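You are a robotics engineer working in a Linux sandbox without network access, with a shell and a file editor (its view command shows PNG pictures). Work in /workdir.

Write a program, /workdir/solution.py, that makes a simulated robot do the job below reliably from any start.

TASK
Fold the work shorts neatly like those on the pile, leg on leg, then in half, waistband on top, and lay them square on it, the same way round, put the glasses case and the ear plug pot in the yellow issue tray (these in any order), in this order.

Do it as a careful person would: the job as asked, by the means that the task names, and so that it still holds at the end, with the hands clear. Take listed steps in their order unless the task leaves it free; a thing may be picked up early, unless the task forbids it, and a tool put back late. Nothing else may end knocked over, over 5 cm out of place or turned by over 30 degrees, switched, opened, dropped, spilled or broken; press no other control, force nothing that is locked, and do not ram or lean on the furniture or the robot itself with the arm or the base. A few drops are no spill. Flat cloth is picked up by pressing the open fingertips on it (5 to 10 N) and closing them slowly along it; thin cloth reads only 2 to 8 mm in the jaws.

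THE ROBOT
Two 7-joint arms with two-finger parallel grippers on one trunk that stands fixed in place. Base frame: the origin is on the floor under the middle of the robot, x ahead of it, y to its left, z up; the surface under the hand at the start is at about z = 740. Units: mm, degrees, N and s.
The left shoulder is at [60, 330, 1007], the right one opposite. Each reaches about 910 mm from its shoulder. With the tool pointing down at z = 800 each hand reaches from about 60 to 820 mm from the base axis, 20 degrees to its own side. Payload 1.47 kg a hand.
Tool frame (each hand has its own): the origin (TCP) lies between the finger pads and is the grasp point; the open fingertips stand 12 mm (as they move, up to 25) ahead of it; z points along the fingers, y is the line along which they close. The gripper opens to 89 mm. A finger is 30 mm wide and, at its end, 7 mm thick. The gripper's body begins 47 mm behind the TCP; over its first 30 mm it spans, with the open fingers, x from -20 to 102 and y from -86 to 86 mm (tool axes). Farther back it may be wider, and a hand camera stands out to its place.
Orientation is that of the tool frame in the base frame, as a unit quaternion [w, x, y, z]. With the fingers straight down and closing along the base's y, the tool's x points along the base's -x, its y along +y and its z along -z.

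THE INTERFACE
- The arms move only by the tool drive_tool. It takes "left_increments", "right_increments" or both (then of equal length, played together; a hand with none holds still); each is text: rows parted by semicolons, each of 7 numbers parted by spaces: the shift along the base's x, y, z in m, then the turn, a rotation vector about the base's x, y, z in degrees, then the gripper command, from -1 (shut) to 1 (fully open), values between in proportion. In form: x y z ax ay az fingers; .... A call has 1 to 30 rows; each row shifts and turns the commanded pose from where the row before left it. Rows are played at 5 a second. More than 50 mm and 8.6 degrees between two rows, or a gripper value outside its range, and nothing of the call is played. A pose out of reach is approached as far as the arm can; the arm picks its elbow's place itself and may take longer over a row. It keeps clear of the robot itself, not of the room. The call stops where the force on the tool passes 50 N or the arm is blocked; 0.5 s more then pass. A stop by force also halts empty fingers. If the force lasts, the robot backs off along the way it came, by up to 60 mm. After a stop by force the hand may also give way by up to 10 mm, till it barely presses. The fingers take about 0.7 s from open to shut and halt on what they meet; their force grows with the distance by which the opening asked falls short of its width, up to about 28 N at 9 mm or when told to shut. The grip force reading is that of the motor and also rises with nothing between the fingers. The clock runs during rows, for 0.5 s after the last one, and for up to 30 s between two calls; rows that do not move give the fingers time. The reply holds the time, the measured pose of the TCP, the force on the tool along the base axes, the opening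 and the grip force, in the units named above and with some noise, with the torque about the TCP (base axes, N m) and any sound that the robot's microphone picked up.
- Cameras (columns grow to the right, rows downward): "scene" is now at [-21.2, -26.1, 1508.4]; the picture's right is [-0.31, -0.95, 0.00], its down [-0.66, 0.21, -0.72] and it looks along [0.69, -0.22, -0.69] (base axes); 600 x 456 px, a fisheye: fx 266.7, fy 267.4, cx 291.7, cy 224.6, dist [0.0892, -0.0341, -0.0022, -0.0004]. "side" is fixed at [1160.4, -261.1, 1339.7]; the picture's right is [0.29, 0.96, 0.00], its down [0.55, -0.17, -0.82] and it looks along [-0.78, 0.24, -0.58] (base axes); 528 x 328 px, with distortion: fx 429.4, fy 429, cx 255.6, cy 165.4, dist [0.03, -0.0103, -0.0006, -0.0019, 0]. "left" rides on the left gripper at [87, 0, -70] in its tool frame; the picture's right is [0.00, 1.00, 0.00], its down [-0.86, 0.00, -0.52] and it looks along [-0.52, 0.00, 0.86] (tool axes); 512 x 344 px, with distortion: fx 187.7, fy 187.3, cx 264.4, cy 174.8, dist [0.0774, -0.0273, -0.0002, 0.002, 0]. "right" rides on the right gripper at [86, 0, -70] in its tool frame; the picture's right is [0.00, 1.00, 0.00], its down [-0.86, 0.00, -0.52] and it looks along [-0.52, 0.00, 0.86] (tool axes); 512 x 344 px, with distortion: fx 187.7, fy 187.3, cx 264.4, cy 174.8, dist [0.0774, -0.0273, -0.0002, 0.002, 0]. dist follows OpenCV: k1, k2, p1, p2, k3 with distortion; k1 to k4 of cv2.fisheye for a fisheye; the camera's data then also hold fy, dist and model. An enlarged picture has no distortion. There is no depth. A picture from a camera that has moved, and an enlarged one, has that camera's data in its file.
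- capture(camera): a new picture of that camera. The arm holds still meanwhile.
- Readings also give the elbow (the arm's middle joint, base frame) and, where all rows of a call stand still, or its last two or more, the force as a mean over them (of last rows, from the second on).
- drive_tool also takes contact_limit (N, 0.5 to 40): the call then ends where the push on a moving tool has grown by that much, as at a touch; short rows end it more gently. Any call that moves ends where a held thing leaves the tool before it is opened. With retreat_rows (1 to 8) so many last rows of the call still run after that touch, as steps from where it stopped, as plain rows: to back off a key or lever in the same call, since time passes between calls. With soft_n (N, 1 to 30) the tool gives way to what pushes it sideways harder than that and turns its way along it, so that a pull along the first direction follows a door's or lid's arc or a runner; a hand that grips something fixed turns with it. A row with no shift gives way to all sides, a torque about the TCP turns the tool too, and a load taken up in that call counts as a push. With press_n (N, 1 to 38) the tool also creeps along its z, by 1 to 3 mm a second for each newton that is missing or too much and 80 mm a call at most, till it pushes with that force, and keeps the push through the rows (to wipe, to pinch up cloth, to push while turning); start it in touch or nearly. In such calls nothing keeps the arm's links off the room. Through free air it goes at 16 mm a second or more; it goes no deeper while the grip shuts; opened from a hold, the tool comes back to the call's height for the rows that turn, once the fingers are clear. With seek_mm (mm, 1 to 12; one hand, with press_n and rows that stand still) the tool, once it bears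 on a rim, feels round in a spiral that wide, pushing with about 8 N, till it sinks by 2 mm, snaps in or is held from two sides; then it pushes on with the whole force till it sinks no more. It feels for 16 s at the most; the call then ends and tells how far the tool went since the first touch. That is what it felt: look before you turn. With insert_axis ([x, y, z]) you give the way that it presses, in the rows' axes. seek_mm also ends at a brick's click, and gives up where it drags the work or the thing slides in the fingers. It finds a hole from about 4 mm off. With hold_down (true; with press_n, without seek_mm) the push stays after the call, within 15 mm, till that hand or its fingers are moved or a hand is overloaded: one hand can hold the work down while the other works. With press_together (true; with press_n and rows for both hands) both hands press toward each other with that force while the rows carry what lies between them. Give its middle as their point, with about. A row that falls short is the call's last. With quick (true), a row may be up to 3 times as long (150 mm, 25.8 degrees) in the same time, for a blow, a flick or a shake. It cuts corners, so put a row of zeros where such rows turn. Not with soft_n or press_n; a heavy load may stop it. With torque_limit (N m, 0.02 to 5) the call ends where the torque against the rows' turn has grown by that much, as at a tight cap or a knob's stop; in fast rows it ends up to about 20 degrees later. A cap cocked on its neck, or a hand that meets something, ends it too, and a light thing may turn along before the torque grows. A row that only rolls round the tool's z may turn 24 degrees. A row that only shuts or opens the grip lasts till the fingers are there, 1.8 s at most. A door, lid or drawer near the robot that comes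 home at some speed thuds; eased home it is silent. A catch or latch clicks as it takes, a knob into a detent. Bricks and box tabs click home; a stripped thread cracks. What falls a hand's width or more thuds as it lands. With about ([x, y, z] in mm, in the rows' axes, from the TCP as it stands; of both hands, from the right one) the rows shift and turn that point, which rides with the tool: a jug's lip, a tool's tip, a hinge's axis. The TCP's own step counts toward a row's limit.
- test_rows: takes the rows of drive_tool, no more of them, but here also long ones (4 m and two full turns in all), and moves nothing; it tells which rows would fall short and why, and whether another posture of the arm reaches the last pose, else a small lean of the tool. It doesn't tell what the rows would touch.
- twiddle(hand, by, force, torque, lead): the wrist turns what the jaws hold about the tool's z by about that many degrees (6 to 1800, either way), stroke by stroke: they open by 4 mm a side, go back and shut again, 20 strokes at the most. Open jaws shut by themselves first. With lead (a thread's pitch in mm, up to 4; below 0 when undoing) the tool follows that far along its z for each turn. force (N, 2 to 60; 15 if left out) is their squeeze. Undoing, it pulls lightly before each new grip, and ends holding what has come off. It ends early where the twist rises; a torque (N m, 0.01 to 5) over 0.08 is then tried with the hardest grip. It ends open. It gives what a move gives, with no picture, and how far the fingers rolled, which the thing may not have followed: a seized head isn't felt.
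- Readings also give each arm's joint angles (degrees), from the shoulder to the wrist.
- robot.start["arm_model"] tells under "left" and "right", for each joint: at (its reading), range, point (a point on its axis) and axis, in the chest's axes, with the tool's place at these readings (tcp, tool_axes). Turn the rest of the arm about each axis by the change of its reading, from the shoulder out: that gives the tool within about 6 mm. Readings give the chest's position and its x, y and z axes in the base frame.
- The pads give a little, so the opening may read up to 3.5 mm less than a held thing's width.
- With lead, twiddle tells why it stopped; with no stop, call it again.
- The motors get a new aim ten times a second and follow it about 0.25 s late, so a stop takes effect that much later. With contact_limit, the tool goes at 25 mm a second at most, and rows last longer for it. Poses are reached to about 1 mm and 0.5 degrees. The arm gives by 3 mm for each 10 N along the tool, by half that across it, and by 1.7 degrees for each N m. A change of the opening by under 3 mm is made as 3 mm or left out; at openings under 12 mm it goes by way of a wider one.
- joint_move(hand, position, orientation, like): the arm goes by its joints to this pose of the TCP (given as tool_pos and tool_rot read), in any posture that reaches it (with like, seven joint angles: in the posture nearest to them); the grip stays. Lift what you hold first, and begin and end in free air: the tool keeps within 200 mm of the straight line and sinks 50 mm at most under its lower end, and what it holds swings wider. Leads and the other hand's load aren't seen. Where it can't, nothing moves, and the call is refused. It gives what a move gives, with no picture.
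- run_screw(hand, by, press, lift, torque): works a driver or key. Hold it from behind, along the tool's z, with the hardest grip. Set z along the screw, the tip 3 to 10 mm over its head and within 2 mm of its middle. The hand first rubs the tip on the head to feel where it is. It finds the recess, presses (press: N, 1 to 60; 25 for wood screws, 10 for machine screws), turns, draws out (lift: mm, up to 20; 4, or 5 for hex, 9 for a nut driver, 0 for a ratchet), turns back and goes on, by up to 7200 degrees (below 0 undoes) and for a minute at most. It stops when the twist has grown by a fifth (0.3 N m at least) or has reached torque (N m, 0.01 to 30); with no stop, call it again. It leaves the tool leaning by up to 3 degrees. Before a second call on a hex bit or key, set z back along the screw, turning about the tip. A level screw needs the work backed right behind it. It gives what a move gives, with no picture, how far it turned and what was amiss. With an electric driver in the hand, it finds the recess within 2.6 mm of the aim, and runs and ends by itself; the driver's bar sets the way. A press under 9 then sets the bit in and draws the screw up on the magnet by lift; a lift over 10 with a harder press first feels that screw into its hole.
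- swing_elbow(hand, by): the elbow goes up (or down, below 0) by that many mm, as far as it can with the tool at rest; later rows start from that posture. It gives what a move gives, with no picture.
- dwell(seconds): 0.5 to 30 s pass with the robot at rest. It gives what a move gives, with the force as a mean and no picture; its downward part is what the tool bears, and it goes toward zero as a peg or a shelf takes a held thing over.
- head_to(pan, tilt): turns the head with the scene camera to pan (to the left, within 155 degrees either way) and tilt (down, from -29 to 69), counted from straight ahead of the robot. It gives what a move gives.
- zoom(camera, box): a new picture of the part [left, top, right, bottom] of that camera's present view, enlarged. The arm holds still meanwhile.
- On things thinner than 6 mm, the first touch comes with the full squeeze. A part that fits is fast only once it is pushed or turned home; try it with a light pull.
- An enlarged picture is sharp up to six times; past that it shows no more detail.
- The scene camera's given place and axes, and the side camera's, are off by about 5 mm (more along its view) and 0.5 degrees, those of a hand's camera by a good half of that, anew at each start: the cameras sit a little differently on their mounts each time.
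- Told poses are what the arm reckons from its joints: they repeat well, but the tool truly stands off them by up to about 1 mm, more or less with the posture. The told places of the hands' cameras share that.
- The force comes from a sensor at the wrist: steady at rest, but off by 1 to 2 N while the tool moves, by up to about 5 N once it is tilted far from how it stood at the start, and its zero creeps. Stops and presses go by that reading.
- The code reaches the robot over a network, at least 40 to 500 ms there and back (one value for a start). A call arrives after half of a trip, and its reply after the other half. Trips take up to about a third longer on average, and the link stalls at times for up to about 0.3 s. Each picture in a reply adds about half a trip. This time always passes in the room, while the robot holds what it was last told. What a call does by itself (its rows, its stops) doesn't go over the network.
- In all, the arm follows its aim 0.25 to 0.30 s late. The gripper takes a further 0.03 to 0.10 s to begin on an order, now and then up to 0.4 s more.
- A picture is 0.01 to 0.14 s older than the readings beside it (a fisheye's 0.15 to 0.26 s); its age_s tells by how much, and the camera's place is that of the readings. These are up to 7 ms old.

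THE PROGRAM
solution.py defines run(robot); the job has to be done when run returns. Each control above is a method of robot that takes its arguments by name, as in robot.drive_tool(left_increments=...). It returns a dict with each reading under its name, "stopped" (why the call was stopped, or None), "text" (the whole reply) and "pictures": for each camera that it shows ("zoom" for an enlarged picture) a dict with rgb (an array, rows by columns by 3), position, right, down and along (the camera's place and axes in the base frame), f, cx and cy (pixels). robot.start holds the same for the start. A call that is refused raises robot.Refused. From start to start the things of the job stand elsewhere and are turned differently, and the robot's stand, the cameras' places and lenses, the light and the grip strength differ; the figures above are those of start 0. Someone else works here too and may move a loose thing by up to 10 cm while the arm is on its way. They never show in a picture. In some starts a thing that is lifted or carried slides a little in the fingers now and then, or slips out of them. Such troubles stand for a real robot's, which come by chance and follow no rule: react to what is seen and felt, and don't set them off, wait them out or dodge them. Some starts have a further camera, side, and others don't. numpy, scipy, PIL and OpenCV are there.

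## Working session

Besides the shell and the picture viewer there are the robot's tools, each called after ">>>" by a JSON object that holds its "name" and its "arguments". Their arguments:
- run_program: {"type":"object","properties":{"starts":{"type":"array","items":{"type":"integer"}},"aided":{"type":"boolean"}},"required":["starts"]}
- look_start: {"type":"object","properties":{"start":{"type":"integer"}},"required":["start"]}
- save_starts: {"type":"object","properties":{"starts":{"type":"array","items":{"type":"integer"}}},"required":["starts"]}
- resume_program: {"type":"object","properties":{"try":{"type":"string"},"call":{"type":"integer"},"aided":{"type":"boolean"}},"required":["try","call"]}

Start 0 reads:
t: 0.0
left_tool_pos: [444.5, 127.8, 997.7]
left_tool_rot: [0.0, 0.0, 1.0, 0.0]
left_contact_force: [0.0, 0.0, 0.0]
left_ft_torque: [0.0, 0.0, 0.0]
left_finger_gap: 88.8
left_finger_force: 0.0
left_joint angles: [45.4, -8.1, -16.7, 120.3, -2.5, 67.5, -150.2]
left_elbow: [77.0, 334.8, 1304.0]
right_tool_pos: [469.3, -213.1, 992.7]
right_tool_rot: [0.0, 0.0, 1.0, 0.0]
right_contact_force: [0.0, 0.0, 0.0]
right_ft_torque: [0.0, 0.0, 0.0]
right_finger_gap: 88.8
right_finger_force: 0.0
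right_joint angles: [103.4, -42.0, -69.3, 119.9, -39.4, 80.5, -131.8]
right_elbow: [150.0, -495.9, 1237.0]
chest position: [-0.0, 0.2, 1007.1]
chest axes: [[1.0, -0.0002, 0.0], [0.0002, 1.0, 0.0], [0.0, 0.0, 1.0]]
head pan, tilt: [-17.9, 43.7]
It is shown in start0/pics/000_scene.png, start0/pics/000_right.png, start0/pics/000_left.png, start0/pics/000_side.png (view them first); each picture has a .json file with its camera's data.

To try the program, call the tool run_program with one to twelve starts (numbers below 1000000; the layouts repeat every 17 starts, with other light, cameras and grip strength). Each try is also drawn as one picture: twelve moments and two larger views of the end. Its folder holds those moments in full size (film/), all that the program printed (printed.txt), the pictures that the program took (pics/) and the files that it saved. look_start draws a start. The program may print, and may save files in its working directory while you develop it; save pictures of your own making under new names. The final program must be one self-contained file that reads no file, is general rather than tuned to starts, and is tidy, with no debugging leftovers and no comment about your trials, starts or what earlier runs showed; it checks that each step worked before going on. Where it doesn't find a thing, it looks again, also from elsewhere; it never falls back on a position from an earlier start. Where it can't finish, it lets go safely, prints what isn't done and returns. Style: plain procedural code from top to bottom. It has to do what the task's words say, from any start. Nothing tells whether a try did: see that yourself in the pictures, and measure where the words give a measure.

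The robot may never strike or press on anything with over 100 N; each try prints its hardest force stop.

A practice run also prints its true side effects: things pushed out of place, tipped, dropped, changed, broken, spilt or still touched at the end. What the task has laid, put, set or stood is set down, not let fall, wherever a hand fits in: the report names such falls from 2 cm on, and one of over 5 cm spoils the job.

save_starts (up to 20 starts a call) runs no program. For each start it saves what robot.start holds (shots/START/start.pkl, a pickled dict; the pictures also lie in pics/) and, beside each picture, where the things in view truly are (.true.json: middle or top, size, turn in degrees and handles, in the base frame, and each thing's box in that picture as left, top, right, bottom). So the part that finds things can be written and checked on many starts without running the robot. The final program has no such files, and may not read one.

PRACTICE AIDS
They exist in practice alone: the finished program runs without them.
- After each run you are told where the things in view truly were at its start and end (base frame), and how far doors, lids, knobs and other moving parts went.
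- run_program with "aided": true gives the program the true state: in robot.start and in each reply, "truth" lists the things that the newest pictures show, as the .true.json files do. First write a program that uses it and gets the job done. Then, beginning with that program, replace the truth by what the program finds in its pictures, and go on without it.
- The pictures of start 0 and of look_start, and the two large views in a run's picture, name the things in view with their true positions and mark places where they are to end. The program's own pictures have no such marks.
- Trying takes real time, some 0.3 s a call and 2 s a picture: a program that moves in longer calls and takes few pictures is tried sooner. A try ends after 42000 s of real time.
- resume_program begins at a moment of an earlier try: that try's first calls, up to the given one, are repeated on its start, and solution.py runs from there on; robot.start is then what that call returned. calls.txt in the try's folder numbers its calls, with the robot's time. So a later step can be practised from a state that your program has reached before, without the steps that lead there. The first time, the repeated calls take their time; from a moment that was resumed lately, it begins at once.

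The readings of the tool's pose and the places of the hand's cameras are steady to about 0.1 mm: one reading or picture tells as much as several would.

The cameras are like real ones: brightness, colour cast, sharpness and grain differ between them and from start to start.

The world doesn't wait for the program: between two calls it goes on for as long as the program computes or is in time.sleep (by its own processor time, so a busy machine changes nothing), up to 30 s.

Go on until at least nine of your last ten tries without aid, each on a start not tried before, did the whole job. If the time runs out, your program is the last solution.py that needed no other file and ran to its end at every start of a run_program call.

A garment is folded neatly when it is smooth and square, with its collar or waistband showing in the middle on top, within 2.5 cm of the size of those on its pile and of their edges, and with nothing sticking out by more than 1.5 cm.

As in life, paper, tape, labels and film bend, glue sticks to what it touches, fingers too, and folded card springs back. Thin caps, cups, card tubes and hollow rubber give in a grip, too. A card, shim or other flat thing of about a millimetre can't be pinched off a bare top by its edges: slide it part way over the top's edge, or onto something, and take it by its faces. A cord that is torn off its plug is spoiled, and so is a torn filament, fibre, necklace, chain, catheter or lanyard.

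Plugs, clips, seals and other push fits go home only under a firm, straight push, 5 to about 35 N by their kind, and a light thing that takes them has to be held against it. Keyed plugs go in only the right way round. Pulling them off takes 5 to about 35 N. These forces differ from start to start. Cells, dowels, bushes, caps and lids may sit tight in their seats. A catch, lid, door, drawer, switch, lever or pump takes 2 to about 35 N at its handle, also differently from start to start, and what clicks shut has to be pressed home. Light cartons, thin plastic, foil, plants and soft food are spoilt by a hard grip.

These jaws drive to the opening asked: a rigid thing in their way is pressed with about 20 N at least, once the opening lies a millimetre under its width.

```bash
cd /workdir; ls -laR . | head -50; cat start0/pics/*.json; python3 -c "import sys,numpy,scipy,cv2;print(sys.version,numpy.__version__,scipy.__version__,cv2.__version__)"; nproc; free -g
```

```text
.:
total 16
drwxr-xr-x  4 agent agent 4096 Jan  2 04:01 .
drwxr-xr-x 22 root  root  4096 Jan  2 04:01 ..
drwxr-xr-x  2 agent agent 4096 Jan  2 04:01 pics
drwxr-xr-x  3 agent agent 4096 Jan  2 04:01 start0

./pics:
total 8
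drwxr-xr-x 2 agent agent 4096 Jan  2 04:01 .
drwxr-xr-x 4 agent agent 4096 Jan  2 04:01 ..

./start0:
total 12
drwxr-xr-x 3 agent agent 4096 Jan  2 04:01 .
drwxr-xr-x 4 agent agent 4096 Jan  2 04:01 ..
drwxr-xr-x 2 agent agent 4096 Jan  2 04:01 pics

./start0/pics:
total 1056
drwxr-xr-x 2 agent agent   4096 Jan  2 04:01 .
drwxr-xr-x 3 agent agent   4096 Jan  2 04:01 ..
-rw-r--r-- 1 agent agent    267 Jan  1  1970 000_left.json
-rw-r--r-- 1 agent agent 201668 Jan  1  1970 000_left.png
-rw-r--r-- 1 agent agent    273 Jan  1  1970 000_right.json
-rw-r--r-- 1 agent agent 196278 Jan  1  1970 000_right.png
-rw-r--r-- 1 agent agent    274 Jan  1  1970 000_scene.json
-rw-r--r-- 1 agent agent 422601 Jan  1  1970 000_scene.png
-rw-r--r-- 1 agent agent    275 Jan  1  1970 000_side.json
-rw-r--r-- 1 agent agent 227515 Jan  1  1970 000_side.png
{"position": [357.6, 127.6, 1067.5], "right": [0.0006, 1.0, 0.0019], "down": [0.856, -0.0015, 0.517], "along": [0.517, 0.0013, -0.856], "f": 187.7, "cx": 264.4, "cy": 174.8, "fy": 187.3, "dist": [0.0774, -0.0273, -0.0002, 0.002, 0], "model": "radial", "age_s": 0.038}{"position": [383.2, -213.6, 1063.1], "right": [-0.0001, 1.0, 0.0013], "down": [0.8557, -0.0005, 0.5176], "along": [0.5176, 0.0012, -0.8557], "f": 187.7, "cx": 264.4, "cy": 174.8, "fy": 187.3, "dist": [0.0774, -0.0273, -0.0002, 0.002, 0], "model": "radial", "age_s": 0.051}{"position": [-21.2, -26.1, 1508.4], "right": [-0.307, -0.9517, 0.0], "down": [-0.6581, 0.2123, -0.7224], "along": [0.6875, -0.2218, -0.6914], "f": 266.7, "cx": 291.7, "cy": 224.6, "fy": 267.4, "dist": [0.0892, -0.0341, -0.0022, -0.0004], "model": "fisheye", "age_s": 0.234}{"position": [1160.4, -261.1, 1339.7], "right": [0.2931, 0.9561, 0.0], "down": [0.5525, -0.1693, -0.8161], "along": [-0.7803, 0.2392, -0.5778],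 "f": 429.4, "cx": 255.6, "cy": 165.4, "fy": 429.0, "dist": [0.03, -0.0103, -0.0006, -0.0019, 0], "model": "radial", "age_s": 0.085}3.13.15 (main, Aug  5 2026, 12:25:43) [GCC 15.3.0] 2.3.5 1.16.1 4.12.0
2
               total        used        free      shared  buff/cache   available
Mem:               3           0           3           0           0           3
Swap:              0           0           0
```

View /workdir/start0/pics/000_scene.png

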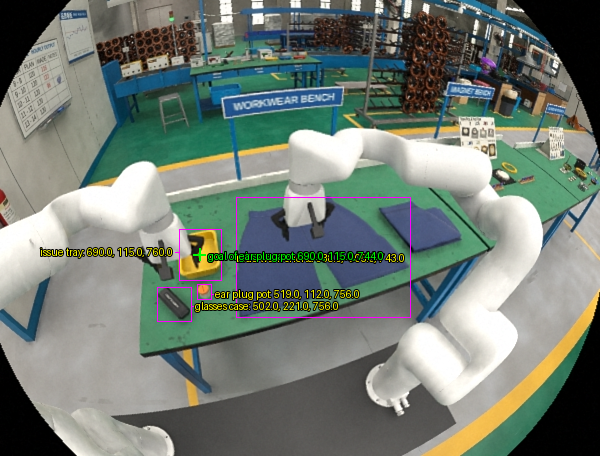

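View /workdir/start0/pics/000_right.png

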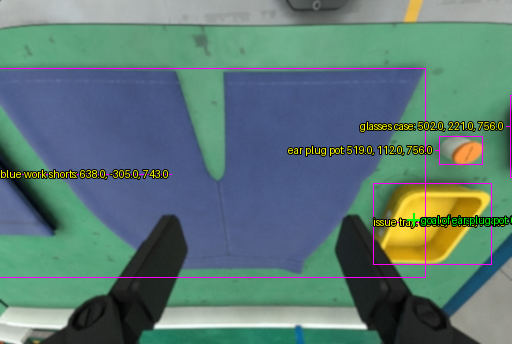

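View /workdir/start0/pics/000_left.png

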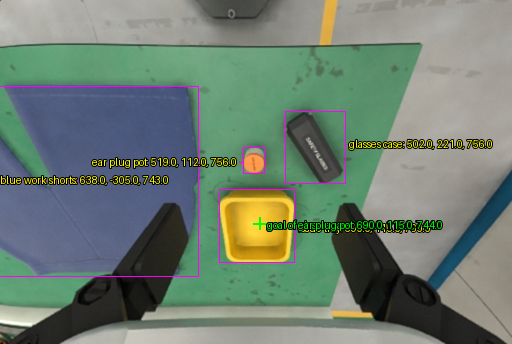

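View /workdir/start0/pics/000_side.png

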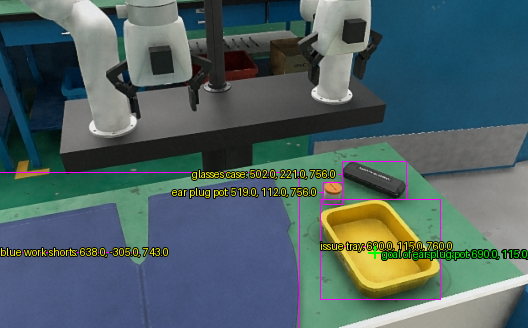

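>>> {"name": "save_starts", "arguments": {"starts": [0,1,2,3,4,5,6,7,8,9,10,11,12,13,14,15,16]}}

```text
shots/0: start.pkl, pics/000_scene.true.json, pics/000_right.true.json, pics/000_left.true.json, pics/000_side.true.json
shots/1: start.pkl, pics/000_scene.true.json, pics/000_right.true.json, pics/000_left.true.json, pics/000_side.true.json
shots/2: start.pkl, pics/000_scene.true.json, pics/000_right.true.json, pics/000_left.true.json, pics/000_side.true.json
shots/3: start.pkl, pics/000_scene.true.json, pics/000_right.true.json, pics/000_left.true.json, pics/000_side.true.json
shots/4: start.pkl, pics/000_scene.true.json, pics/000_right.true.json, pics/000_left.true.json, pics/000_side.true.json
shots/5: start.pkl, pics/000_scene.true.json, pics/000_right.true.json, pics/000_left.true.json, pics/000_side.true.json
shots/6: start.pkl, pics/000_scene.true.json, pics/000_right.true.json, pics/000_left.true.json, pics/000_side.true.json
shots/7: start.pkl, pics/000_scene.true.json, pics/000_right.true.json, pics/000_left.true.json, pics/000_side.true.json
shots/8: start.pkl, pics/000_scene.true.json, pics/000_right.true.json, pics/000_left.true.json, pics/000_side.true.json
shots/9: start.pkl, pics/000_scene.true.json, pics/000_right.true.json, pics/000_left.true.json, pics/000_side.true.json
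shots/10: start.pkl, pics/000_scene.true.json, pics/000_right.true.json, pics/000_left.true.json, pics/000_side.true.json
shots/11: start.pkl, pics/000_scene.true.json, pics/000_right.true.json, pics/000_left.true.json, pics/000_side.true.json
shots/12: start.pkl, pics/000_scene.true.json, pics/000_right.true.json, pics/000_left.true.json, pics/000_side.true.json
shots/13: start.pkl, pics/000_scene.true.json, pics/000_right.true.json, pics/000_left.true.json, pics/000_side.true.json
shots/14: start.pkl, pics/000_scene.true.json, pics/000_right.true.json, pics/000_left.true.json, pics/000_side.true.json
shots/15: start.pkl, pics/000_scene.true.json, pics/000_right.true.json, pics/000_left.true.json, pics/000_side.true.json
shots/16: start.pkl, pics/000_scene.true.json, pics/000_right.true.json, pics/000_left.true.json, pics/000_side.true.json
```

```bash
cd /workdir; ls -R shots/0; cat shots/0/pics/000_scene.true.json; echo; python3 - <<'E'
import pickle,numpy as np
s=pickle.load(open('shots/0/start.pkl','rb'))
for k,v in s.items():
    if k=='pictures':
        for c,p in v.items(): print(c,{a:(b.shape if a=='rgb' else b) for a,b in p.items()})
    else: print(k,repr(v))
E
```

```text
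shots/0:
pics
start.pkl

shots/0/pics:
000_left.json
000_left.png
000_left.true.json
000_right.json
000_right.png
000_right.true.json
000_scene.json
000_scene.png
000_scene.true.json
000_side.json
000_side.png
000_side.true.json
{"time_s": 0.0, "things": [{"name": "blue work shorts", "centre": [638.0, -305.0, 743.0], "corners": [[879.0, -503.0, 747.0], [879.0, -111.0, 751.0], [400.0, 12.0, 747.0], [400.0, -622.0, 746.0]], "top_z": 758.0, "own_corners": [[400.0, 12.0, 747.0], [400.0, -622.0, 746.0], [879.0, -503.0, 747.0], [879.0, -111.0, 751.0]], "lies_open": 1.0, "neck": [880.0, -305.0, 742.0], "box": [236, 197, 410, 317]}, {"name": "glasses case", "centre": [502.0, 221.0, 756.0], "size": [48.0, 140.0, 32.0], "yaw": -55.0, "tilt": 0, "foot_top_z": [740.0, 772.0], "box": [157, 287, 191, 321]}, {"name": "yellow issue tray", "top": [690.0, 115.0, 744.0], "size": [170.0, 120.0], "yaw": 0.0}, {"name": "ear plug pot", "centre": [519.0, 112.0, 756.0], "size": [38.0, 38.0, 33.0], "yaw": -174.0, "tilt": 0, "foot_top_z": [740.0, 773.0], "box": [197, 284, 211, 299]}, {"name": "issue tray", "centre": [690.0, 115.0, 760.0], "size": [190.0, 140.0, 40.0], "yaw": 0.0, "tilt": 0, "foot_top_z": [740.0, 780.0], "box": [179, 229, 221, 280]}]}
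stopped None
text 't: 0.0\nleft_tool_pos: [444.5, 127.8, 997.7]\nleft_tool_rot: [0.0, 0.0, 1.0, 0.0]\nleft_contact_force: [0.0, 0.0, 0.0]\nleft_ft_torque: [0.0, 0.0, 0.0]\nleft_finger_gap: 88.8\nleft_finger_force: 0.0\nleft_joint angles: [45.4, -8.1, -16.7, 120.3, -2.5, 67.5, -150.2]\nleft_elbow: [77.0, 334.8, 1304.0]\nright_tool_pos: [469.3, -213.1, 992.7]\nright_tool_rot: [0.0, 0.0, 1.0, 0.0]\nright_contact_force: [0.0, 0.0, 0.0]\nright_ft_torque: [0.0, 0.0, 0.0]\nright_finger_gap: 88.8\nright_finger_force: 0.0\nright_joint angles: [103.4, -42.0, -69.3, 119.9, -39.4, 80.5, -131.8]\nright_elbow: [150.0, -495.9, 1237.0]\nchest position: [-0.0, 0.2, 1007.1]\nchest axes: [[1.0, -0.0002, 0.0], [0.0002, 1.0, 0.0], [0.0, 0.0, 1.0]]\nhead pan, tilt: [-17.9, 43.7]'
t 0.0
left_tool_pos [444.5, 127.8, 997.7]
left_tool_rot [0.0, 0.0, 1.0, 0.0]
left_contact_force [0.0, 0.0, 0.0]
left_ft_torque [0.0, 0.0, 0.0]
left_finger_gap 88.8
left_finger_force 0.0
left_joint angles [45.4, -8.1, -16.7, 120.3, -2.5, 67.5, -150.2]
left_elbow [77.0, 334.8, 1304.0]
right_tool_pos [469.3, -213.1, 992.7]
right_tool_rot [0.0, 0.0, 1.0, 0.0]
right_contact_force [0.0, 0.0, 0.0]
right_ft_torque [0.0, 0.0, 0.0]
right_finger_gap 88.8
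right_finger_force 0.0
right_joint angles [103.4, -42.0, -69.3, 119.9, -39.4, 80.5, -131.8]
right_elbow [150.0, -495.9, 1237.0]
chest position [-0.0, 0.2, 1007.1]
chest axes [[1.0, -0.0002, 0.0], [0.0002, 1.0, 0.0], [0.0, 0.0, 1.0]]
head pan, tilt [-17.9, 43.7]
scene {'position': array([ -21.2,  -26.1, 1508.4]), 'right': array([-0.307 , -0.9517,  0.    ]), 'down': array([-0.6581,  0.2123, -0.7224]), 'along': array([ 0.6875, -0.2218, -0.6914]), 'f': 266.7, 'cx': 291.7, 'cy': 224.6, 'fy': 267.4, 'dist': array([ 0.0892, -0.0341, -0.0022, -0.0004]), 'model': 'fisheye', 'age_s': 0.234, 'rgb': (456, 600, 3)}
right {'position': array([ 383.2, -213.6, 1063.1]), 'right': array([-1.0e-04,  1.0e+00,  1.3e-03]), 'down': array([ 8.557e-01, -5.000e-04,  5.176e-01]), 'along': array([ 0.5176,  0.0012, -0.8557]), 'f': 187.7, 'cx': 264.4, 'cy': 174.8, 'fy': 187.3, 'dist': array([ 0.0774, -0.0273, -0.0002,  0.002 ,  0.    ]), 'model': 'radial', 'age_s': 0.051, 'rgb': (344, 512, 3)}
left {'position': array([ 357.6,  127.6, 1067.5]), 'right': array([6.0e-04, 1.0e+00, 1.9e-03]), 'down': array([ 0.856 , -0.0015,  0.517 ]), 'along': array([ 0.517 ,  0.0013, -0.856 ]), 'f': 187.7, 'cx': 264.4, 'cy': 174.8, 'fy': 187.3, 'dist': array([ 0.0774, -0.0273, -0.0002,  0.002 ,  0.    ]), 'model': 'radial', 'age_s': 0.038, 'rgb': (344, 512, 3)}
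side {'position': array([1160.4, -261.1, 1339.7]), 'right': array([0.2931, 0.9561, 0.    ]), 'down': array([ 0.5525, -0.1693, -0.8161]), 'along': array([-0.7803,  0.2392, -0.5778]), 'f': 429.4, 'cx': 255.6, 'cy': 165.4, 'fy': 429.0, 'dist': array([ 0.03  , -0.0103, -0.0006, -0.0019,  0.    ]), 'model': 'radial', 'age_s': 0.085, 'rgb': (328, 528, 3)}
arm_model {'left': {'at': [45.37, -8.11, -16.7, 120.29, -2.5, 67.53, -150.23], 'range': [[-175.0, 175.0], [-116.0, 118.0], [-175.0, 175.0], [-3.0, 181.0], [-175.0, 175.0], [-95.0, 178.0], [-175.0, 175.0]], 'point': [[60.0, 330.0, 0.0], [60.0, 330.0, 0.0], [31.0, 359.4, 290.1], [76.7, 334.6, 297.2], [378.7, 165.6, 237.7], [378.7, 165.6, 237.7], [444.6, 127.9, 140.6]], 'axis': [[0.0, 0.0, -1.0], [0.7117, 0.7025, 0.0], [0.0991, -0.1004, -0.99], [0.4817, 0.8754, -0.0405], [-0.8018, 0.459, 0.3826], [0.4967, 0.8679, -0.0002], [0.0005, -0.0001, 1.0]], 'slides': [False, False, False, False, False, False, False], 'tcp': [444.5, 127.9, -9.2], 'tool_axes': [[-1.0, 0.0002, 0.0005], [0.0002, 1.0, 0.0001], [-0.0005, 0.0001, -1.0]]}, 'right': {'at': [103.44, -42.01, -69.26, 119.93, -39.42, 80.49, -131.85], 'range': [[-175.0, 175.0], [-116.0, 118.0], [-175.0, 175.0], [-3.0, 181.0], [-175.0, 175.0], [-95.0, 178.0], [-175.0, 175.0]], 'point': [[60.0, -330.0, 0.0], [60.0, -330.0, 0.0], [105.6, -520.7, 217.7], [150.1, -495.9, 230.2], [418.6, -269.6, 232.6], [418.6, -269.6, 232.6], [469.3, -213.0, 135.6]], 'axis': [[0.0, 0.0, 1.0], [-0.9726, -0.2324, 0.0], [0.1555, -0.6509, 0.7431], [-0.506, 0.5936, 0.6259], [0.6577, 0.735, -0.1653], [-0.7453, 0.6668, -0.0006], [0.0003, -0.0005, -1.0]], 'slides': [False, False, False, False, False, False, False], 'tcp': [469.4, -213.1, -14.2], 'tool_axes': [[-1.0, -0.0006, -0.0003], [-0.0005, 1.0, -0.0005], [0.0003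, -0.0005, -1.0]]}}
```

```bash
cd /workdir; python3 - <<'E'
import pickle,numpy as np,json,cv2
ims=[]
for i in range(17):
    s=pickle.load(open(f'shots/{i}/start.pkl','rb'))
    print(i,s['left_tool_pos'],s['right_tool_pos'],s['head pan, tilt'],s['chest position'],s['pictures']['scene']['position'])
    t=json.load(open(f'shots/{i}/pics/000_scene.true.json'))
    print('   ',t)
    im=s['pictures']['scene']['rgb'][:,:,::-1].copy()
    cv2.putText(im,str(i),(5,25),0,1,(255,255,255),2)
    ims.append(im)
ims.append(ims[0]*0)
for k in range(3):
    a=ims[k*6:k*6+6]
    cv2.imwrite(f'pics/m{k}.png',np.vstack([np.hstack(a[:3]),np.hstack(a[3:])]))
E
```

```text
0 [444.5, 127.8, 997.7] [469.3, -213.1, 992.7] [-17.9, 43.7] [-0.0, 0.2, 1007.1] [ -21.2  -26.1 1508.4]
    {'time_s': 0.0, 'things': [{'name': 'blue work shorts', 'centre': [638.0, -305.0, 743.0], 'corners': [[879.0, -503.0, 747.0], [879.0, -111.0, 751.0], [400.0, 12.0, 747.0], [400.0, -622.0, 746.0]], 'top_z': 758.0, 'own_corners': [[400.0, 12.0, 747.0], [400.0, -622.0, 746.0], [879.0, -503.0, 747.0], [879.0, -111.0, 751.0]], 'lies_open': 1.0, 'neck': [880.0, -305.0, 742.0], 'box': [236, 197, 410, 317]}, {'name': 'glasses case', 'centre': [502.0, 221.0, 756.0], 'size': [48.0, 140.0, 32.0], 'yaw': -55.0, 'tilt': 0, 'foot_top_z': [740.0, 772.0], 'box': [157, 287, 191, 321]}, {'name': 'yellow issue tray', 'top': [690.0, 115.0, 744.0], 'size': [170.0, 120.0], 'yaw': 0.0}, {'name': 'ear plug pot', 'centre': [519.0, 112.0, 756.0], 'size': [38.0, 38.0, 33.0], 'yaw': -174.0, 'tilt': 0, 'foot_top_z': [740.0, 773.0], 'box': [197, 284, 211, 299]}, {'name': 'issue tray', 'centre': [690.0, 115.0, 760.0], 'size': [190.0, 140.0, 40.0], 'yaw': 0.0, 'tilt': 0, 'foot_top_z': [740.0, 780.0], 'box': [179, 229, 221, 280]}]}
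1 [460.2, 324.4, 997.7] [458.3, -65.1, 1007.8] [-17.9, 64.8] [-0.0, -0.0, 1007.0] [ -42.5  -19.2 1481. ]
    {'time_s': 0.0, 'things': [{'name': 'blue work shorts', 'centre': [488.0, -155.0, 743.0], 'corners': [[729.0, -353.0, 747.0], [729.0, 39.0, 751.0], [250.0, 162.0, 747.0], [250.0, -472.0, 746.0]], 'top_z': 758.0, 'own_corners': [[250.0, 162.0, 747.0], [250.0, -472.0, 746.0], [729.0, -353.0, 747.0], [729.0, 39.0, 751.0]], 'lies_open': 1.0, 'neck': [730.0, -155.0, 742.0], 'box': [201, 116, 395, 263]}, {'name': 'glasses case', 'centre': [344.0, 396.0, 756.0], 'size': [48.0, 140.0, 32.0], 'yaw': 7.0, 'tilt': 0, 'foot_top_z': [740.0, 772.0], 'box': [112, 239, 153, 270]}, {'name': 'yellow issue tray', 'top': [540.0, 265.0, 744.0], 'size': [170.0, 120.0], 'yaw': 0.0}, {'name': 'ear plug pot', 'centre': [352.0, 194.0, 756.0], 'size': [38.0, 38.0, 33.0], 'yaw': 43.0, 'tilt': 0, 'foot_top_z': [740.0, 773.0], 'box': [182, 227, 196, 243]}, {'name': 'issue tray', 'centre': [540.0, 265.0, 760.0], 'size': [190.0, 140.0, 40.0], 'yaw': 0.0, 'tilt': 0, 'foot_top_z': [740.0, 780.0], 'box': [139, 161, 186, 221]}]}
2 [579.9, 316.6, 1005.7] [437.6, -150.2, 1022.4] [-10.0, 45.3] [0.2, 0.1, 1006.9] [ -19.7  -14.6 1506.1]
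    {'time_s': 0.0, 'things': [{'name': 'blue work shorts', 'centre': [588.0, -205.0, 743.0], 'corners': [[829.0, -403.0, 747.0], [829.0, -11.0, 751.0], [350.0, 112.0, 747.0], [350.0, -522.0, 746.0]], 'top_z': 758.0, 'own_corners': [[350.0, 112.0, 747.0], [350.0, -522.0, 746.0], [829.0, -403.0, 747.0], [829.0, -11.0, 751.0]], 'lies_open': 1.0, 'neck': [830.0, -205.0, 742.0], 'box': [227, 206, 415, 321]}, {'name': 'glasses case', 'centre': [447.0, 172.0, 756.0], 'size': [48.0, 140.0, 32.0], 'yaw': 64.0, 'tilt': 0, 'foot_top_z': [740.0, 772.0], 'box': [193, 275, 225, 317]}, {'name': 'yellow issue tray', 'top': [640.0, 215.0, 744.0], 'size': [170.0, 120.0], 'yaw': 0.0}, {'name': 'ear plug pot', 'centre': [429.0, 270.0, 756.0], 'size': [38.0, 38.0, 33.0], 'yaw': 2.0, 'tilt': 0, 'foot_top_z': [740.0, 773.0], 'box': [173, 295, 188, 310]}, {'name': 'issue tray', 'centre': [640.0, 215.0, 760.0], 'size': [190.0, 140.0, 40.0], 'yaw': 0.0, 'tilt': 0, 'foot_top_z': [740.0, 780.0], 'box': [176, 227, 219, 276]}]}
3 [379.0, 98.7, 1060.4] [485.1, -284.9, 1012.1] [-24.0, 54.8] [-0.1, -0.1, 1007.1] [ -34.1  -30.1 1493. ]
    {'time_s': 0.0, 'things': [{'name': 'blue work shorts', 'centre': [538.0, -305.0, 743.0], 'corners': [[779.0, -503.0, 747.0], [779.0, -111.0, 751.0], [300.0, 12.0, 747.0], [300.0, -622.0, 746.0]], 'top_z': 758.0, 'own_corners': [[300.0, 12.0, 747.0], [300.0, -622.0, 746.0], [779.0, -503.0, 747.0], [779.0, -111.0, 751.0]], 'lies_open': 1.0, 'neck': [780.0, -305.0, 742.0], 'box': [227, 151, 404, 289]}, {'name': 'glasses case', 'centre': [352.0, 166.0, 756.0], 'size': [48.0, 140.0, 32.0], 'yaw': -5.0, 'tilt': 0, 'foot_top_z': [740.0, 772.0], 'box': [161, 276, 208, 307]}, {'name': 'yellow issue tray', 'top': [590.0, 115.0, 744.0], 'size': [170.0, 120.0], 'yaw': 0.0}, {'name':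 'ear plug pot', 'centre': [426.0, 120.0, 756.0], 'size': [38.0, 38.0, 33.0], 'yaw': -66.0, 'tilt': 0, 'foot_top_z': [740.0, 773.0], 'box': [186, 258, 200, 273]}, {'name': 'issue tray', 'centre': [590.0, 115.0, 760.0], 'size': [190.0, 140.0, 40.0], 'yaw': 0.0, 'tilt': 0, 'foot_top_z': [740.0, 780.0], 'box': [161, 197, 209, 255]}]}
4 [428.0, 175.3, 1027.9] [436.1, -156.9, 1071.2] [2.9, 46.1] [-0.0, 0.1, 1006.9] [ -19.2    4.2 1505. ]
    {'time_s': 0.0, 'things': [{'name': 'blue work shorts', 'centre': [638.0, -255.0, 743.0], 'corners': [[879.0, -453.0, 747.0], [879.0, -61.0, 751.0], [400.0, 62.0, 747.0], [400.0, -572.0, 746.0]], 'top_z': 758.0, 'own_corners': [[400.0, 62.0, 747.0], [400.0, -572.0, 746.0], [879.0, -453.0, 747.0], [879.0, -61.0, 751.0]], 'lies_open': 1.0, 'neck': [880.0, -255.0, 742.0], 'box': [282, 193, 466, 301]}, {'name': 'glasses case', 'centre': [528.0, 270.0, 756.0], 'size': [48.0, 140.0, 32.0], 'yaw': 175.0, 'tilt': 0, 'foot_top_z': [740.0, 772.0], 'box': [207, 246, 247, 264]}, {'name': 'yellow issue tray', 'top': [690.0, 165.0, 744.0], 'size': [170.0, 120.0], 'yaw': 0.0}, {'name': 'ear plug pot', 'centre': [526.0, 147.0, 756.0], 'size': [38.0, 38.0, 33.0], 'yaw': -111.0, 'tilt': 0, 'foot_top_z': [740.0, 773.0], 'box': [255, 249, 266, 264]}, {'name': 'issue tray', 'centre': [690.0, 165.0, 760.0], 'size': [190.0, 140.0, 40.0], 'yaw': 0.0, 'tilt': 0, 'foot_top_z': [740.0, 780.0], 'box': [239, 201, 283, 243]}]}
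5 [428.4, 174.2, 1053.0] [568.8, -311.6, 1003.3] [-16.8, 68.8] [0.1, -0.1, 1007.0] [ -47.3  -16.6 1476.9]
    {'time_s': 0.0, 'things': [{'name': 'blue work shorts', 'centre': [538.0, -305.0, 743.0], 'corners': [[780.0, -503.0, 747.0], [779.0, -110.0, 751.0], [300.0, 12.0, 747.0], [300.0, -622.0, 746.0]], 'top_z': 758.0, 'own_corners': [[300.0, 12.0, 747.0], [300.0, -622.0, 746.0], [780.0, -503.0, 747.0], [779.0, -110.0, 751.0]], 'lies_open': 1.0, 'neck': [780.0, -305.0, 742.0], 'box': [243, 85, 427, 218]}, {'name': 'glasses case', 'centre': [422.0, 237.0, 756.0], 'size': [48.0, 140.0, 32.0], 'yaw': -153.0, 'tilt': 0, 'foot_top_z': [740.0, 772.0], 'box': [154, 183, 195, 219]}, {'name': 'yellow issue tray', 'top': [590.0, 115.0, 744.0], 'size': [170.0, 120.0], 'yaw': 0.0}, {'name': 'ear plug pot', 'centre': [439.0, 43.0, 756.0], 'size': [38.0, 38.0, 33.0], 'yaw': -63.0, 'tilt': 0, 'foot_top_z': [740.0, 773.0], 'box': [223, 173, 237, 188]}, {'name': 'issue tray', 'centre': [590.0, 115.0, 760.0], 'size': [190.0, 140.0, 40.0], 'yaw': 0.0, 'tilt': 0, 'foot_top_z': [740.0, 780.0], 'box': [177, 122, 227, 178]}]}
6 [377.6, 103.3, 1074.6] [473.3, -274.7, 1019.9] [-23.5, 44.2] [-0.1, 0.0, 1006.9] [ -24.5  -33.7 1507.7]
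    {'time_s': 0.0, 'things': [{'name': 'blue work shorts', 'centre': [488.0, -355.0, 743.0], 'corners': [[729.0, -553.0, 747.0], [729.0, -161.0, 751.0], [250.0, -38.0, 747.0], [250.0, -672.0, 746.0]], 'top_z': 758.0, 'own_corners': [[250.0, -38.0, 747.0], [250.0, -672.0, 746.0], [729.0, -553.0, 747.0], [729.0, -161.0, 751.0]], 'lies_open': 1.0, 'neck': [730.0, -355.0, 742.0], 'box': [242, 210, 424, 357]}, {'name': 'glasses case', 'centre': [314.0, 134.0, 756.0], 'size': [48.0, 140.0, 32.0], 'yaw': -126.0, 'tilt': 0, 'foot_top_z': [740.0, 772.0], 'box': [172, 330, 212, 381]}, {'name': 'yellow issue tray', 'top': [540.0, 65.0, 744.0], 'size': [170.0, 120.0], 'yaw': 0.0}, {'name': 'ear plug pot', 'centre': [331.0, 26.0, 756.0], 'size': [38.0, 38.0, 33.0], 'yaw': -150.0, 'tilt': 0, 'foot_top_z': [740.0, 773.0], 'box': [219, 330, 233, 347]}, {'name': 'issue tray', 'centre': [540.0, 65.0, 760.0], 'size': [190.0, 140.0, 40.0], 'yaw': 0.0, 'tilt': 0, 'foot_top_z': [740.0, 780.0], 'box': [174, 257, 226, 319]}]}
7 [443.6, 132.2, 1045.2] [459.3, -265.7, 1001.0] [-10.6, 54.5] [-0.1, -0.1, 1007.2] [ -28.6  -13.8 1493.4]
    {'time_s': 0.0, 'things': [{'name': 'blue work shorts', 'centre': [588.0, -305.0, 743.0], 'corners': [[829.0, -503.0, 747.0], [829.0, -111.0, 751.0], [350.0, 12.0, 747.0], [350.0, -622.0, 746.0]], 'top_z': 758.0, 'own_corners': [[350.0, 12.0, 747.0], [350.0, -622.0, 746.0], [829.0, -503.0, 747.0], [829.0, -111.0, 751.0]], 'lies_open': 1.0, 'neck': [830.0, -305.0, 742.0], 'box': [259, 156, 436, 269]}, {'name': 'glasses case', 'centre': [405.0, 140.0, 756.0], 'size': [48.0, 140.0, 32.0], 'yaw': -107.0, 'tilt': 0, 'foot_top_z': [740.0, 772.0], 'box': [205, 238, 231, 279]}, {'name': 'yellow issue tray', 'top': [640.0, 115.0, 744.0], 'size': [170.0, 120.0], 'yaw': 0.0},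 {'name': 'ear plug pot', 'centre': [376.0, 256.0, 756.0], 'size': [38.0, 38.0, 33.0], 'yaw': 99.0, 'tilt': 0, 'foot_top_z': [740.0, 773.0], 'box': [177, 263, 192, 278]}, {'name': 'issue tray', 'centre': [640.0, 115.0, 760.0], 'size': [190.0, 140.0, 40.0], 'yaw': 0.0, 'tilt': 0, 'foot_top_z': [740.0, 780.0], 'box': [202, 176, 246, 226]}]}
8 [311.2, 642.0, 1067.8] [379.5, -96.8, 1081.0] [-18.6, 48.4] [-0.1, -0.0, 1007.0] [ -25.5  -25.7 1501.6]
    {'time_s': 0.0, 'things': [{'name': 'blue work shorts', 'centre': [538.0, -205.0, 743.0], 'corners': [[779.0, -403.0, 747.0], [779.0, -11.0, 751.0], [300.0, 112.0, 747.0], [300.0, -522.0, 746.0]], 'top_z': 758.0, 'own_corners': [[300.0, 112.0, 747.0], [300.0, -522.0, 746.0], [779.0, -403.0, 747.0], [779.0, -11.0, 751.0]], 'lies_open': 1.0, 'neck': [780.0, -205.0, 742.0], 'box': [206, 191, 397, 331]}, {'name': 'glasses case', 'centre': [366.0, 337.0, 756.0], 'size': [48.0, 140.0, 32.0], 'yaw': -1.0, 'tilt': 0, 'foot_top_z': [740.0, 772.0], 'box': [114, 310, 161, 344]}, {'name': 'yellow issue tray', 'top': [590.0, 215.0, 744.0], 'size': [170.0, 120.0], 'yaw': 0.0}, {'name': 'ear plug pot', 'centre': [409.0, 211.0, 756.0], 'size': [38.0, 38.0, 33.0], 'yaw': 97.0, 'tilt': 0, 'foot_top_z': [740.0, 773.0], 'box': [165, 298, 181, 314]}]}
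9 [492.8, 204.1, 989.3] [606.6, -197.4, 975.0] [-6.2, 63.8] [-0.0, -0.0, 1006.9] [ -38.6   -6.8 1482.1]
    {'time_s': 0.0, 'things': [{'name': 'blue work shorts', 'centre': [488.0, -255.0, 743.0], 'corners': [[729.0, -453.0, 747.0], [729.0, -61.0, 751.0], [250.0, 62.0, 747.0], [250.0, -572.0, 746.0]], 'top_z': 758.0, 'own_corners': [[250.0, 62.0, 747.0], [250.0, -572.0, 746.0], [729.0, -453.0, 747.0], [729.0, -61.0, 751.0]], 'lies_open': 1.0, 'neck': [730.0, -255.0, 742.0], 'box': [256, 125, 431, 252]}, {'name': 'glasses case', 'centre': [309.0, 217.0, 756.0], 'size': [48.0, 140.0, 32.0], 'yaw': 142.0, 'tilt': 0, 'foot_top_z': [740.0, 772.0], 'box': [184, 221, 226, 255]}, {'name': 'yellow issue tray', 'top': [540.0, 165.0, 744.0], 'size': [170.0, 120.0], 'yaw': 0.0}, {'name': 'ear plug pot', 'centre': [335.0, 98.0, 756.0], 'size': [38.0, 38.0, 33.0], 'yaw': 153.0, 'tilt': 0, 'foot_top_z': [740.0, 773.0], 'box': [236, 217, 250, 233]}, {'name': 'issue tray', 'centre': [540.0, 165.0, 760.0], 'size': [190.0, 140.0, 40.0], 'yaw': 0.0, 'tilt': 0, 'foot_top_z': [740.0, 780.0], 'box': [199, 147, 245, 201]}]}
10 [480.1, 125.8, 1047.5] [414.7, -205.5, 1075.2] [-20.1, 43.2] [-0.0, 0.0, 1007.0] [ -22.   -29.3 1509.1]
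    {'time_s': 0.0, 'things': [{'name': 'blue work shorts', 'centre': [638.0, -305.0, 743.0], 'corners': [[879.0, -503.0, 747.0], [879.0, -111.0, 751.0], [400.0, 12.0, 747.0], [400.0, -622.0, 746.0]], 'top_z': 758.0, 'own_corners': [[400.0, 12.0, 747.0], [400.0, -622.0, 746.0], [879.0, -503.0, 747.0], [879.0, -111.0, 751.0]], 'lies_open': 1.0, 'neck': [880.0, -305.0, 742.0], 'box': [227, 206, 401, 321]}, {'name': 'glasses case', 'centre': [485.0, 85.0, 756.0], 'size': [48.0, 140.0, 32.0], 'yaw': 178.0, 'tilt': 0, 'foot_top_z': [740.0, 772.0], 'box': [185, 291, 229, 318]}, {'name': 'yellow issue tray', 'top': [690.0, 115.0, 744.0], 'size': [170.0, 120.0], 'yaw': 0.0}, {'name': 'ear plug pot', 'centre': [473.0, 209.0, 756.0], 'size': [38.0, 38.0, 33.0], 'yaw': 113.0, 'tilt': 0, 'foot_top_z': [740.0, 773.0], 'box': [163, 308, 179, 324]}, {'name': 'issue tray', 'centre': [690.0, 115.0, 760.0], 'size': [190.0, 140.0, 40.0], 'yaw': 0.0, 'tilt': 0, 'foot_top_z': [740.0, 780.0], 'box': [169, 235, 213, 287]}]}
11 [389.8, 40.5, 1082.3] [397.1, -237.8, 1079.0] [-25.3, 58.4] [-0.0, 0.0, 1006.9] [ -38.4  -29.9 1488.4]
    {'time_s': 0.0, 'things': [{'name': 'blue work shorts', 'centre': [538.0, -355.0, 743.0], 'corners': [[779.0, -553.0, 747.0], [779.0, -161.0, 751.0], [300.0, -38.0, 747.0], [300.0, -672.0, 746.0]], 'top_z': 758.0, 'own_corners': [[300.0, -38.0, 747.0], [300.0, -672.0, 746.0], [779.0, -553.0, 747.0], [779.0, -161.0, 751.0]], 'lies_open': 1.0, 'neck': [780.0, -355.0, 742.0], 'box': [231, 129, 408, 267]}, {'name': 'glasses case', 'centre': [420.0, 77.0, 756.0], 'size': [48.0, 140.0, 32.0], 'yaw': 160.0, 'tilt': 0, 'foot_top_z': [740.0, 772.0], 'box': [177, 238, 221, 257]}, {'name': 'yellow issue tray', 'top': [590.0, 65.0, 744.0], 'size': [170.0, 120.0], 'yaw': 0.0}, {'name':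 'ear plug pot', 'centre': [311.0, 57.0, 756.0], 'size': [38.0, 38.0, 33.0], 'yaw': 149.0, 'tilt': 0, 'foot_top_z': [740.0, 773.0], 'box': [206, 266, 221, 282]}, {'name': 'issue tray', 'centre': [590.0, 65.0, 760.0], 'size': [190.0, 140.0, 40.0], 'yaw': 0.0, 'tilt': 0, 'foot_top_z': [740.0, 780.0], 'box': [166, 177, 215, 234]}]}
12 [444.4, 129.9, 980.9] [450.2, -276.7, 998.1] [-25.3, 53.4] [-0.1, 0.2, 1006.9] [ -33.4  -32.3 1494.8]
    {'time_s': 0.0, 'things': [{'name': 'blue work shorts', 'centre': [638.0, -355.0, 743.0], 'corners': [[879.0, -553.0, 747.0], [879.0, -161.0, 751.0], [400.0, -38.0, 747.0], [400.0, -672.0, 746.0]], 'top_z': 758.0, 'own_corners': [[400.0, -38.0, 747.0], [400.0, -672.0, 746.0], [879.0, -553.0, 747.0], [879.0, -161.0, 751.0]], 'lies_open': 1.0, 'neck': [880.0, -355.0, 742.0], 'box': [225, 149, 394, 265]}, {'name': 'glasses case', 'centre': [476.0, 131.0, 756.0], 'size': [48.0, 140.0, 32.0], 'yaw': -34.0, 'tilt': 0, 'foot_top_z': [740.0, 772.0], 'box': [160, 252, 203, 273]}, {'name': 'yellow issue tray', 'top': [690.0, 65.0, 744.0], 'size': [170.0, 120.0], 'yaw': 0.0}, {'name': 'ear plug pot', 'centre': [389.0, 11.0, 756.0], 'size': [38.0, 38.0, 33.0], 'yaw': 172.0, 'tilt': 0, 'foot_top_z': [740.0, 773.0], 'box': [215, 263, 229, 279]}, {'name': 'issue tray', 'centre': [690.0, 65.0, 760.0], 'size': [190.0, 140.0, 40.0], 'yaw': 0.0, 'tilt': 0, 'foot_top_z': [740.0, 780.0], 'box': [163, 183, 209, 235]}]}
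13 [494.9, 200.6, 993.4] [470.3, -275.3, 999.0] [-16.1, 65.4] [-0.2, -0.1, 1007.0] [ -42.8  -17.1 1480.3]
    {'time_s': 0.0, 'things': [{'name': 'blue work shorts', 'centre': [588.0, -305.0, 743.0], 'corners': [[829.0, -503.0, 747.0], [829.0, -111.0, 751.0], [350.0, 12.0, 747.0], [350.0, -622.0, 746.0]], 'top_z': 758.0, 'own_corners': [[350.0, 12.0, 747.0], [350.0, -622.0, 746.0], [829.0, -503.0, 747.0], [829.0, -111.0, 751.0]], 'lies_open': 1.0, 'neck': [830.0, -305.0, 742.0], 'box': [244, 96, 425, 215]}, {'name': 'glasses case', 'centre': [398.0, 236.0, 756.0], 'size': [48.0, 140.0, 32.0], 'yaw': 175.0, 'tilt': 0, 'foot_top_z': [740.0, 772.0], 'box': [159, 208, 201, 229]}, {'name': 'yellow issue tray', 'top': [640.0, 115.0, 744.0], 'size': [170.0, 120.0], 'yaw': 0.0}, {'name': 'ear plug pot', 'centre': [351.0, 86.0, 756.0], 'size': [38.0, 38.0, 33.0], 'yaw': 24.0, 'tilt': 0, 'foot_top_z': [740.0, 773.0], 'box': [219, 211, 233, 226]}, {'name': 'issue tray', 'centre': [640.0, 115.0, 760.0], 'size': [190.0, 140.0, 40.0], 'yaw': 0.0, 'tilt': 0, 'foot_top_z': [740.0, 780.0], 'box': [182, 125, 230, 178]}]}
14 [449.9, 109.3, 998.0] [456.8, -291.9, 1043.7] [-33.6, 51.5] [-0.0, 0.0, 1007.0] [ -37.3  -43.  1497.3]
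    {'time_s': 0.0, 'things': [{'name': 'blue work shorts', 'centre': [488.0, -355.0, 743.0], 'corners': [[729.0, -553.0, 747.0], [729.0, -161.0, 751.0], [250.0, -38.0, 747.0], [250.0, -672.0, 746.0]], 'top_z': 758.0, 'own_corners': [[250.0, -38.0, 747.0], [250.0, -672.0, 746.0], [729.0, -553.0, 747.0], [729.0, -161.0, 751.0]], 'lies_open': 1.0, 'neck': [730.0, -355.0, 742.0], 'box': [210, 169, 389, 322]}, {'name': 'glasses case', 'centre': [377.0, 141.0, 756.0], 'size': [48.0, 140.0, 32.0], 'yaw': 179.0, 'tilt': 0, 'foot_top_z': [740.0, 772.0], 'box': [140, 297, 189, 337]}, {'name': 'yellow issue tray', 'top': [540.0, 65.0, 744.0], 'size': [170.0, 120.0], 'yaw': 0.0}, {'name': 'ear plug pot', 'centre': [286.0, 70.0, 756.0], 'size': [38.0, 38.0, 33.0], 'yaw': 35.0, 'tilt': 0, 'foot_top_z': [740.0, 773.0], 'box': [188, 323, 205, 339]}, {'name': 'issue tray', 'centre': [540.0, 65.0, 760.0], 'size': [190.0, 140.0, 40.0], 'yaw': 0.0, 'tilt': 0, 'foot_top_z': [740.0, 780.0], 'box': [141, 234, 198, 297]}]}
15 [405.0, 224.4, 1037.2] [532.8, -191.2, 984.2] [-13.9, 68.8] [0.0, -0.2, 1007.0] [ -46.5  -13.7 1476.9]
    {'time_s': 0.0, 'things': [{'name': 'blue work shorts', 'centre': [588.0, -255.0, 743.0], 'corners': [[829.0, -453.0, 747.0], [829.0, -61.0, 751.0], [350.0, 62.0, 747.0], [350.0, -572.0, 746.0]], 'top_z': 758.0, 'own_corners': [[350.0, 62.0, 747.0], [350.0, -572.0, 746.0], [829.0, -453.0, 747.0], [829.0, -61.0, 751.0]], 'lies_open': 1.0, 'neck': [830.0, -255.0, 742.0], 'box': [233, 76, 415, 200]}, {'name': 'glasses case', 'centre': [410.0, 281.0, 756.0], 'size': [48.0, 140.0, 32.0], 'yaw': 171.0, 'tilt': 0, 'foot_top_z': [740.0, 772.0], 'box': [148, 188, 190, 207]}, {'name': 'yellow issue tray', 'top': [640.0, 165.0, 744.0], 'size': [170.0, 120.0], 'yaw': 0.0}, {'name':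 'ear plug pot', 'centre': [360.0, 150.0, 756.0], 'size': [38.0, 38.0, 33.0], 'yaw': 110.0, 'tilt': 0, 'foot_top_z': [740.0, 773.0], 'box': [202, 193, 216, 209]}, {'name': 'issue tray', 'centre': [640.0, 165.0, 760.0], 'size': [190.0, 140.0, 40.0], 'yaw': 0.0, 'tilt': 0, 'foot_top_z': [740.0, 780.0], 'box': [173, 108, 220, 161]}]}
16 [463.9, 284.1, 1017.8] [431.7, -167.2, 1075.9] [-9.9, 60.9] [0.1, 0.0, 1007.2] [ -35.6  -11.6 1485.4]
    {'time_s': 0.0, 'things': [{'name': 'blue work shorts', 'centre': [538.0, -205.0, 743.0], 'corners': [[779.0, -403.0, 747.0], [779.0, -11.0, 751.0], [300.0, 112.0, 747.0], [300.0, -522.0, 746.0]], 'top_z': 758.0, 'own_corners': [[300.0, 112.0, 747.0], [300.0, -522.0, 746.0], [779.0, -403.0, 747.0], [779.0, -11.0, 751.0]], 'lies_open': 1.0, 'neck': [780.0, -205.0, 742.0], 'box': [230, 126, 422, 254]}, {'name': 'glasses case', 'centre': [448.0, 216.0, 756.0], 'size': [48.0, 140.0, 32.0], 'yaw': 0.0, 'tilt': 0, 'foot_top_z': [740.0, 772.0], 'box': [173, 205, 217, 226]}, {'name': 'yellow issue tray', 'top': [590.0, 215.0, 744.0], 'size': [170.0, 120.0], 'yaw': 0.0}, {'name': 'ear plug pot', 'centre': [352.0, 221.0, 756.0], 'size': [38.0, 38.0, 33.0], 'yaw': -66.0, 'tilt': 0, 'foot_top_z': [740.0, 773.0], 'box': [186, 235, 201, 250]}, {'name': 'issue tray', 'centre': [590.0, 215.0, 760.0], 'size': [190.0, 140.0, 40.0], 'yaw': 0.0, 'tilt': 0, 'foot_top_z': [740.0, 780.0], 'box': [171, 153, 217, 207]}]}
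```

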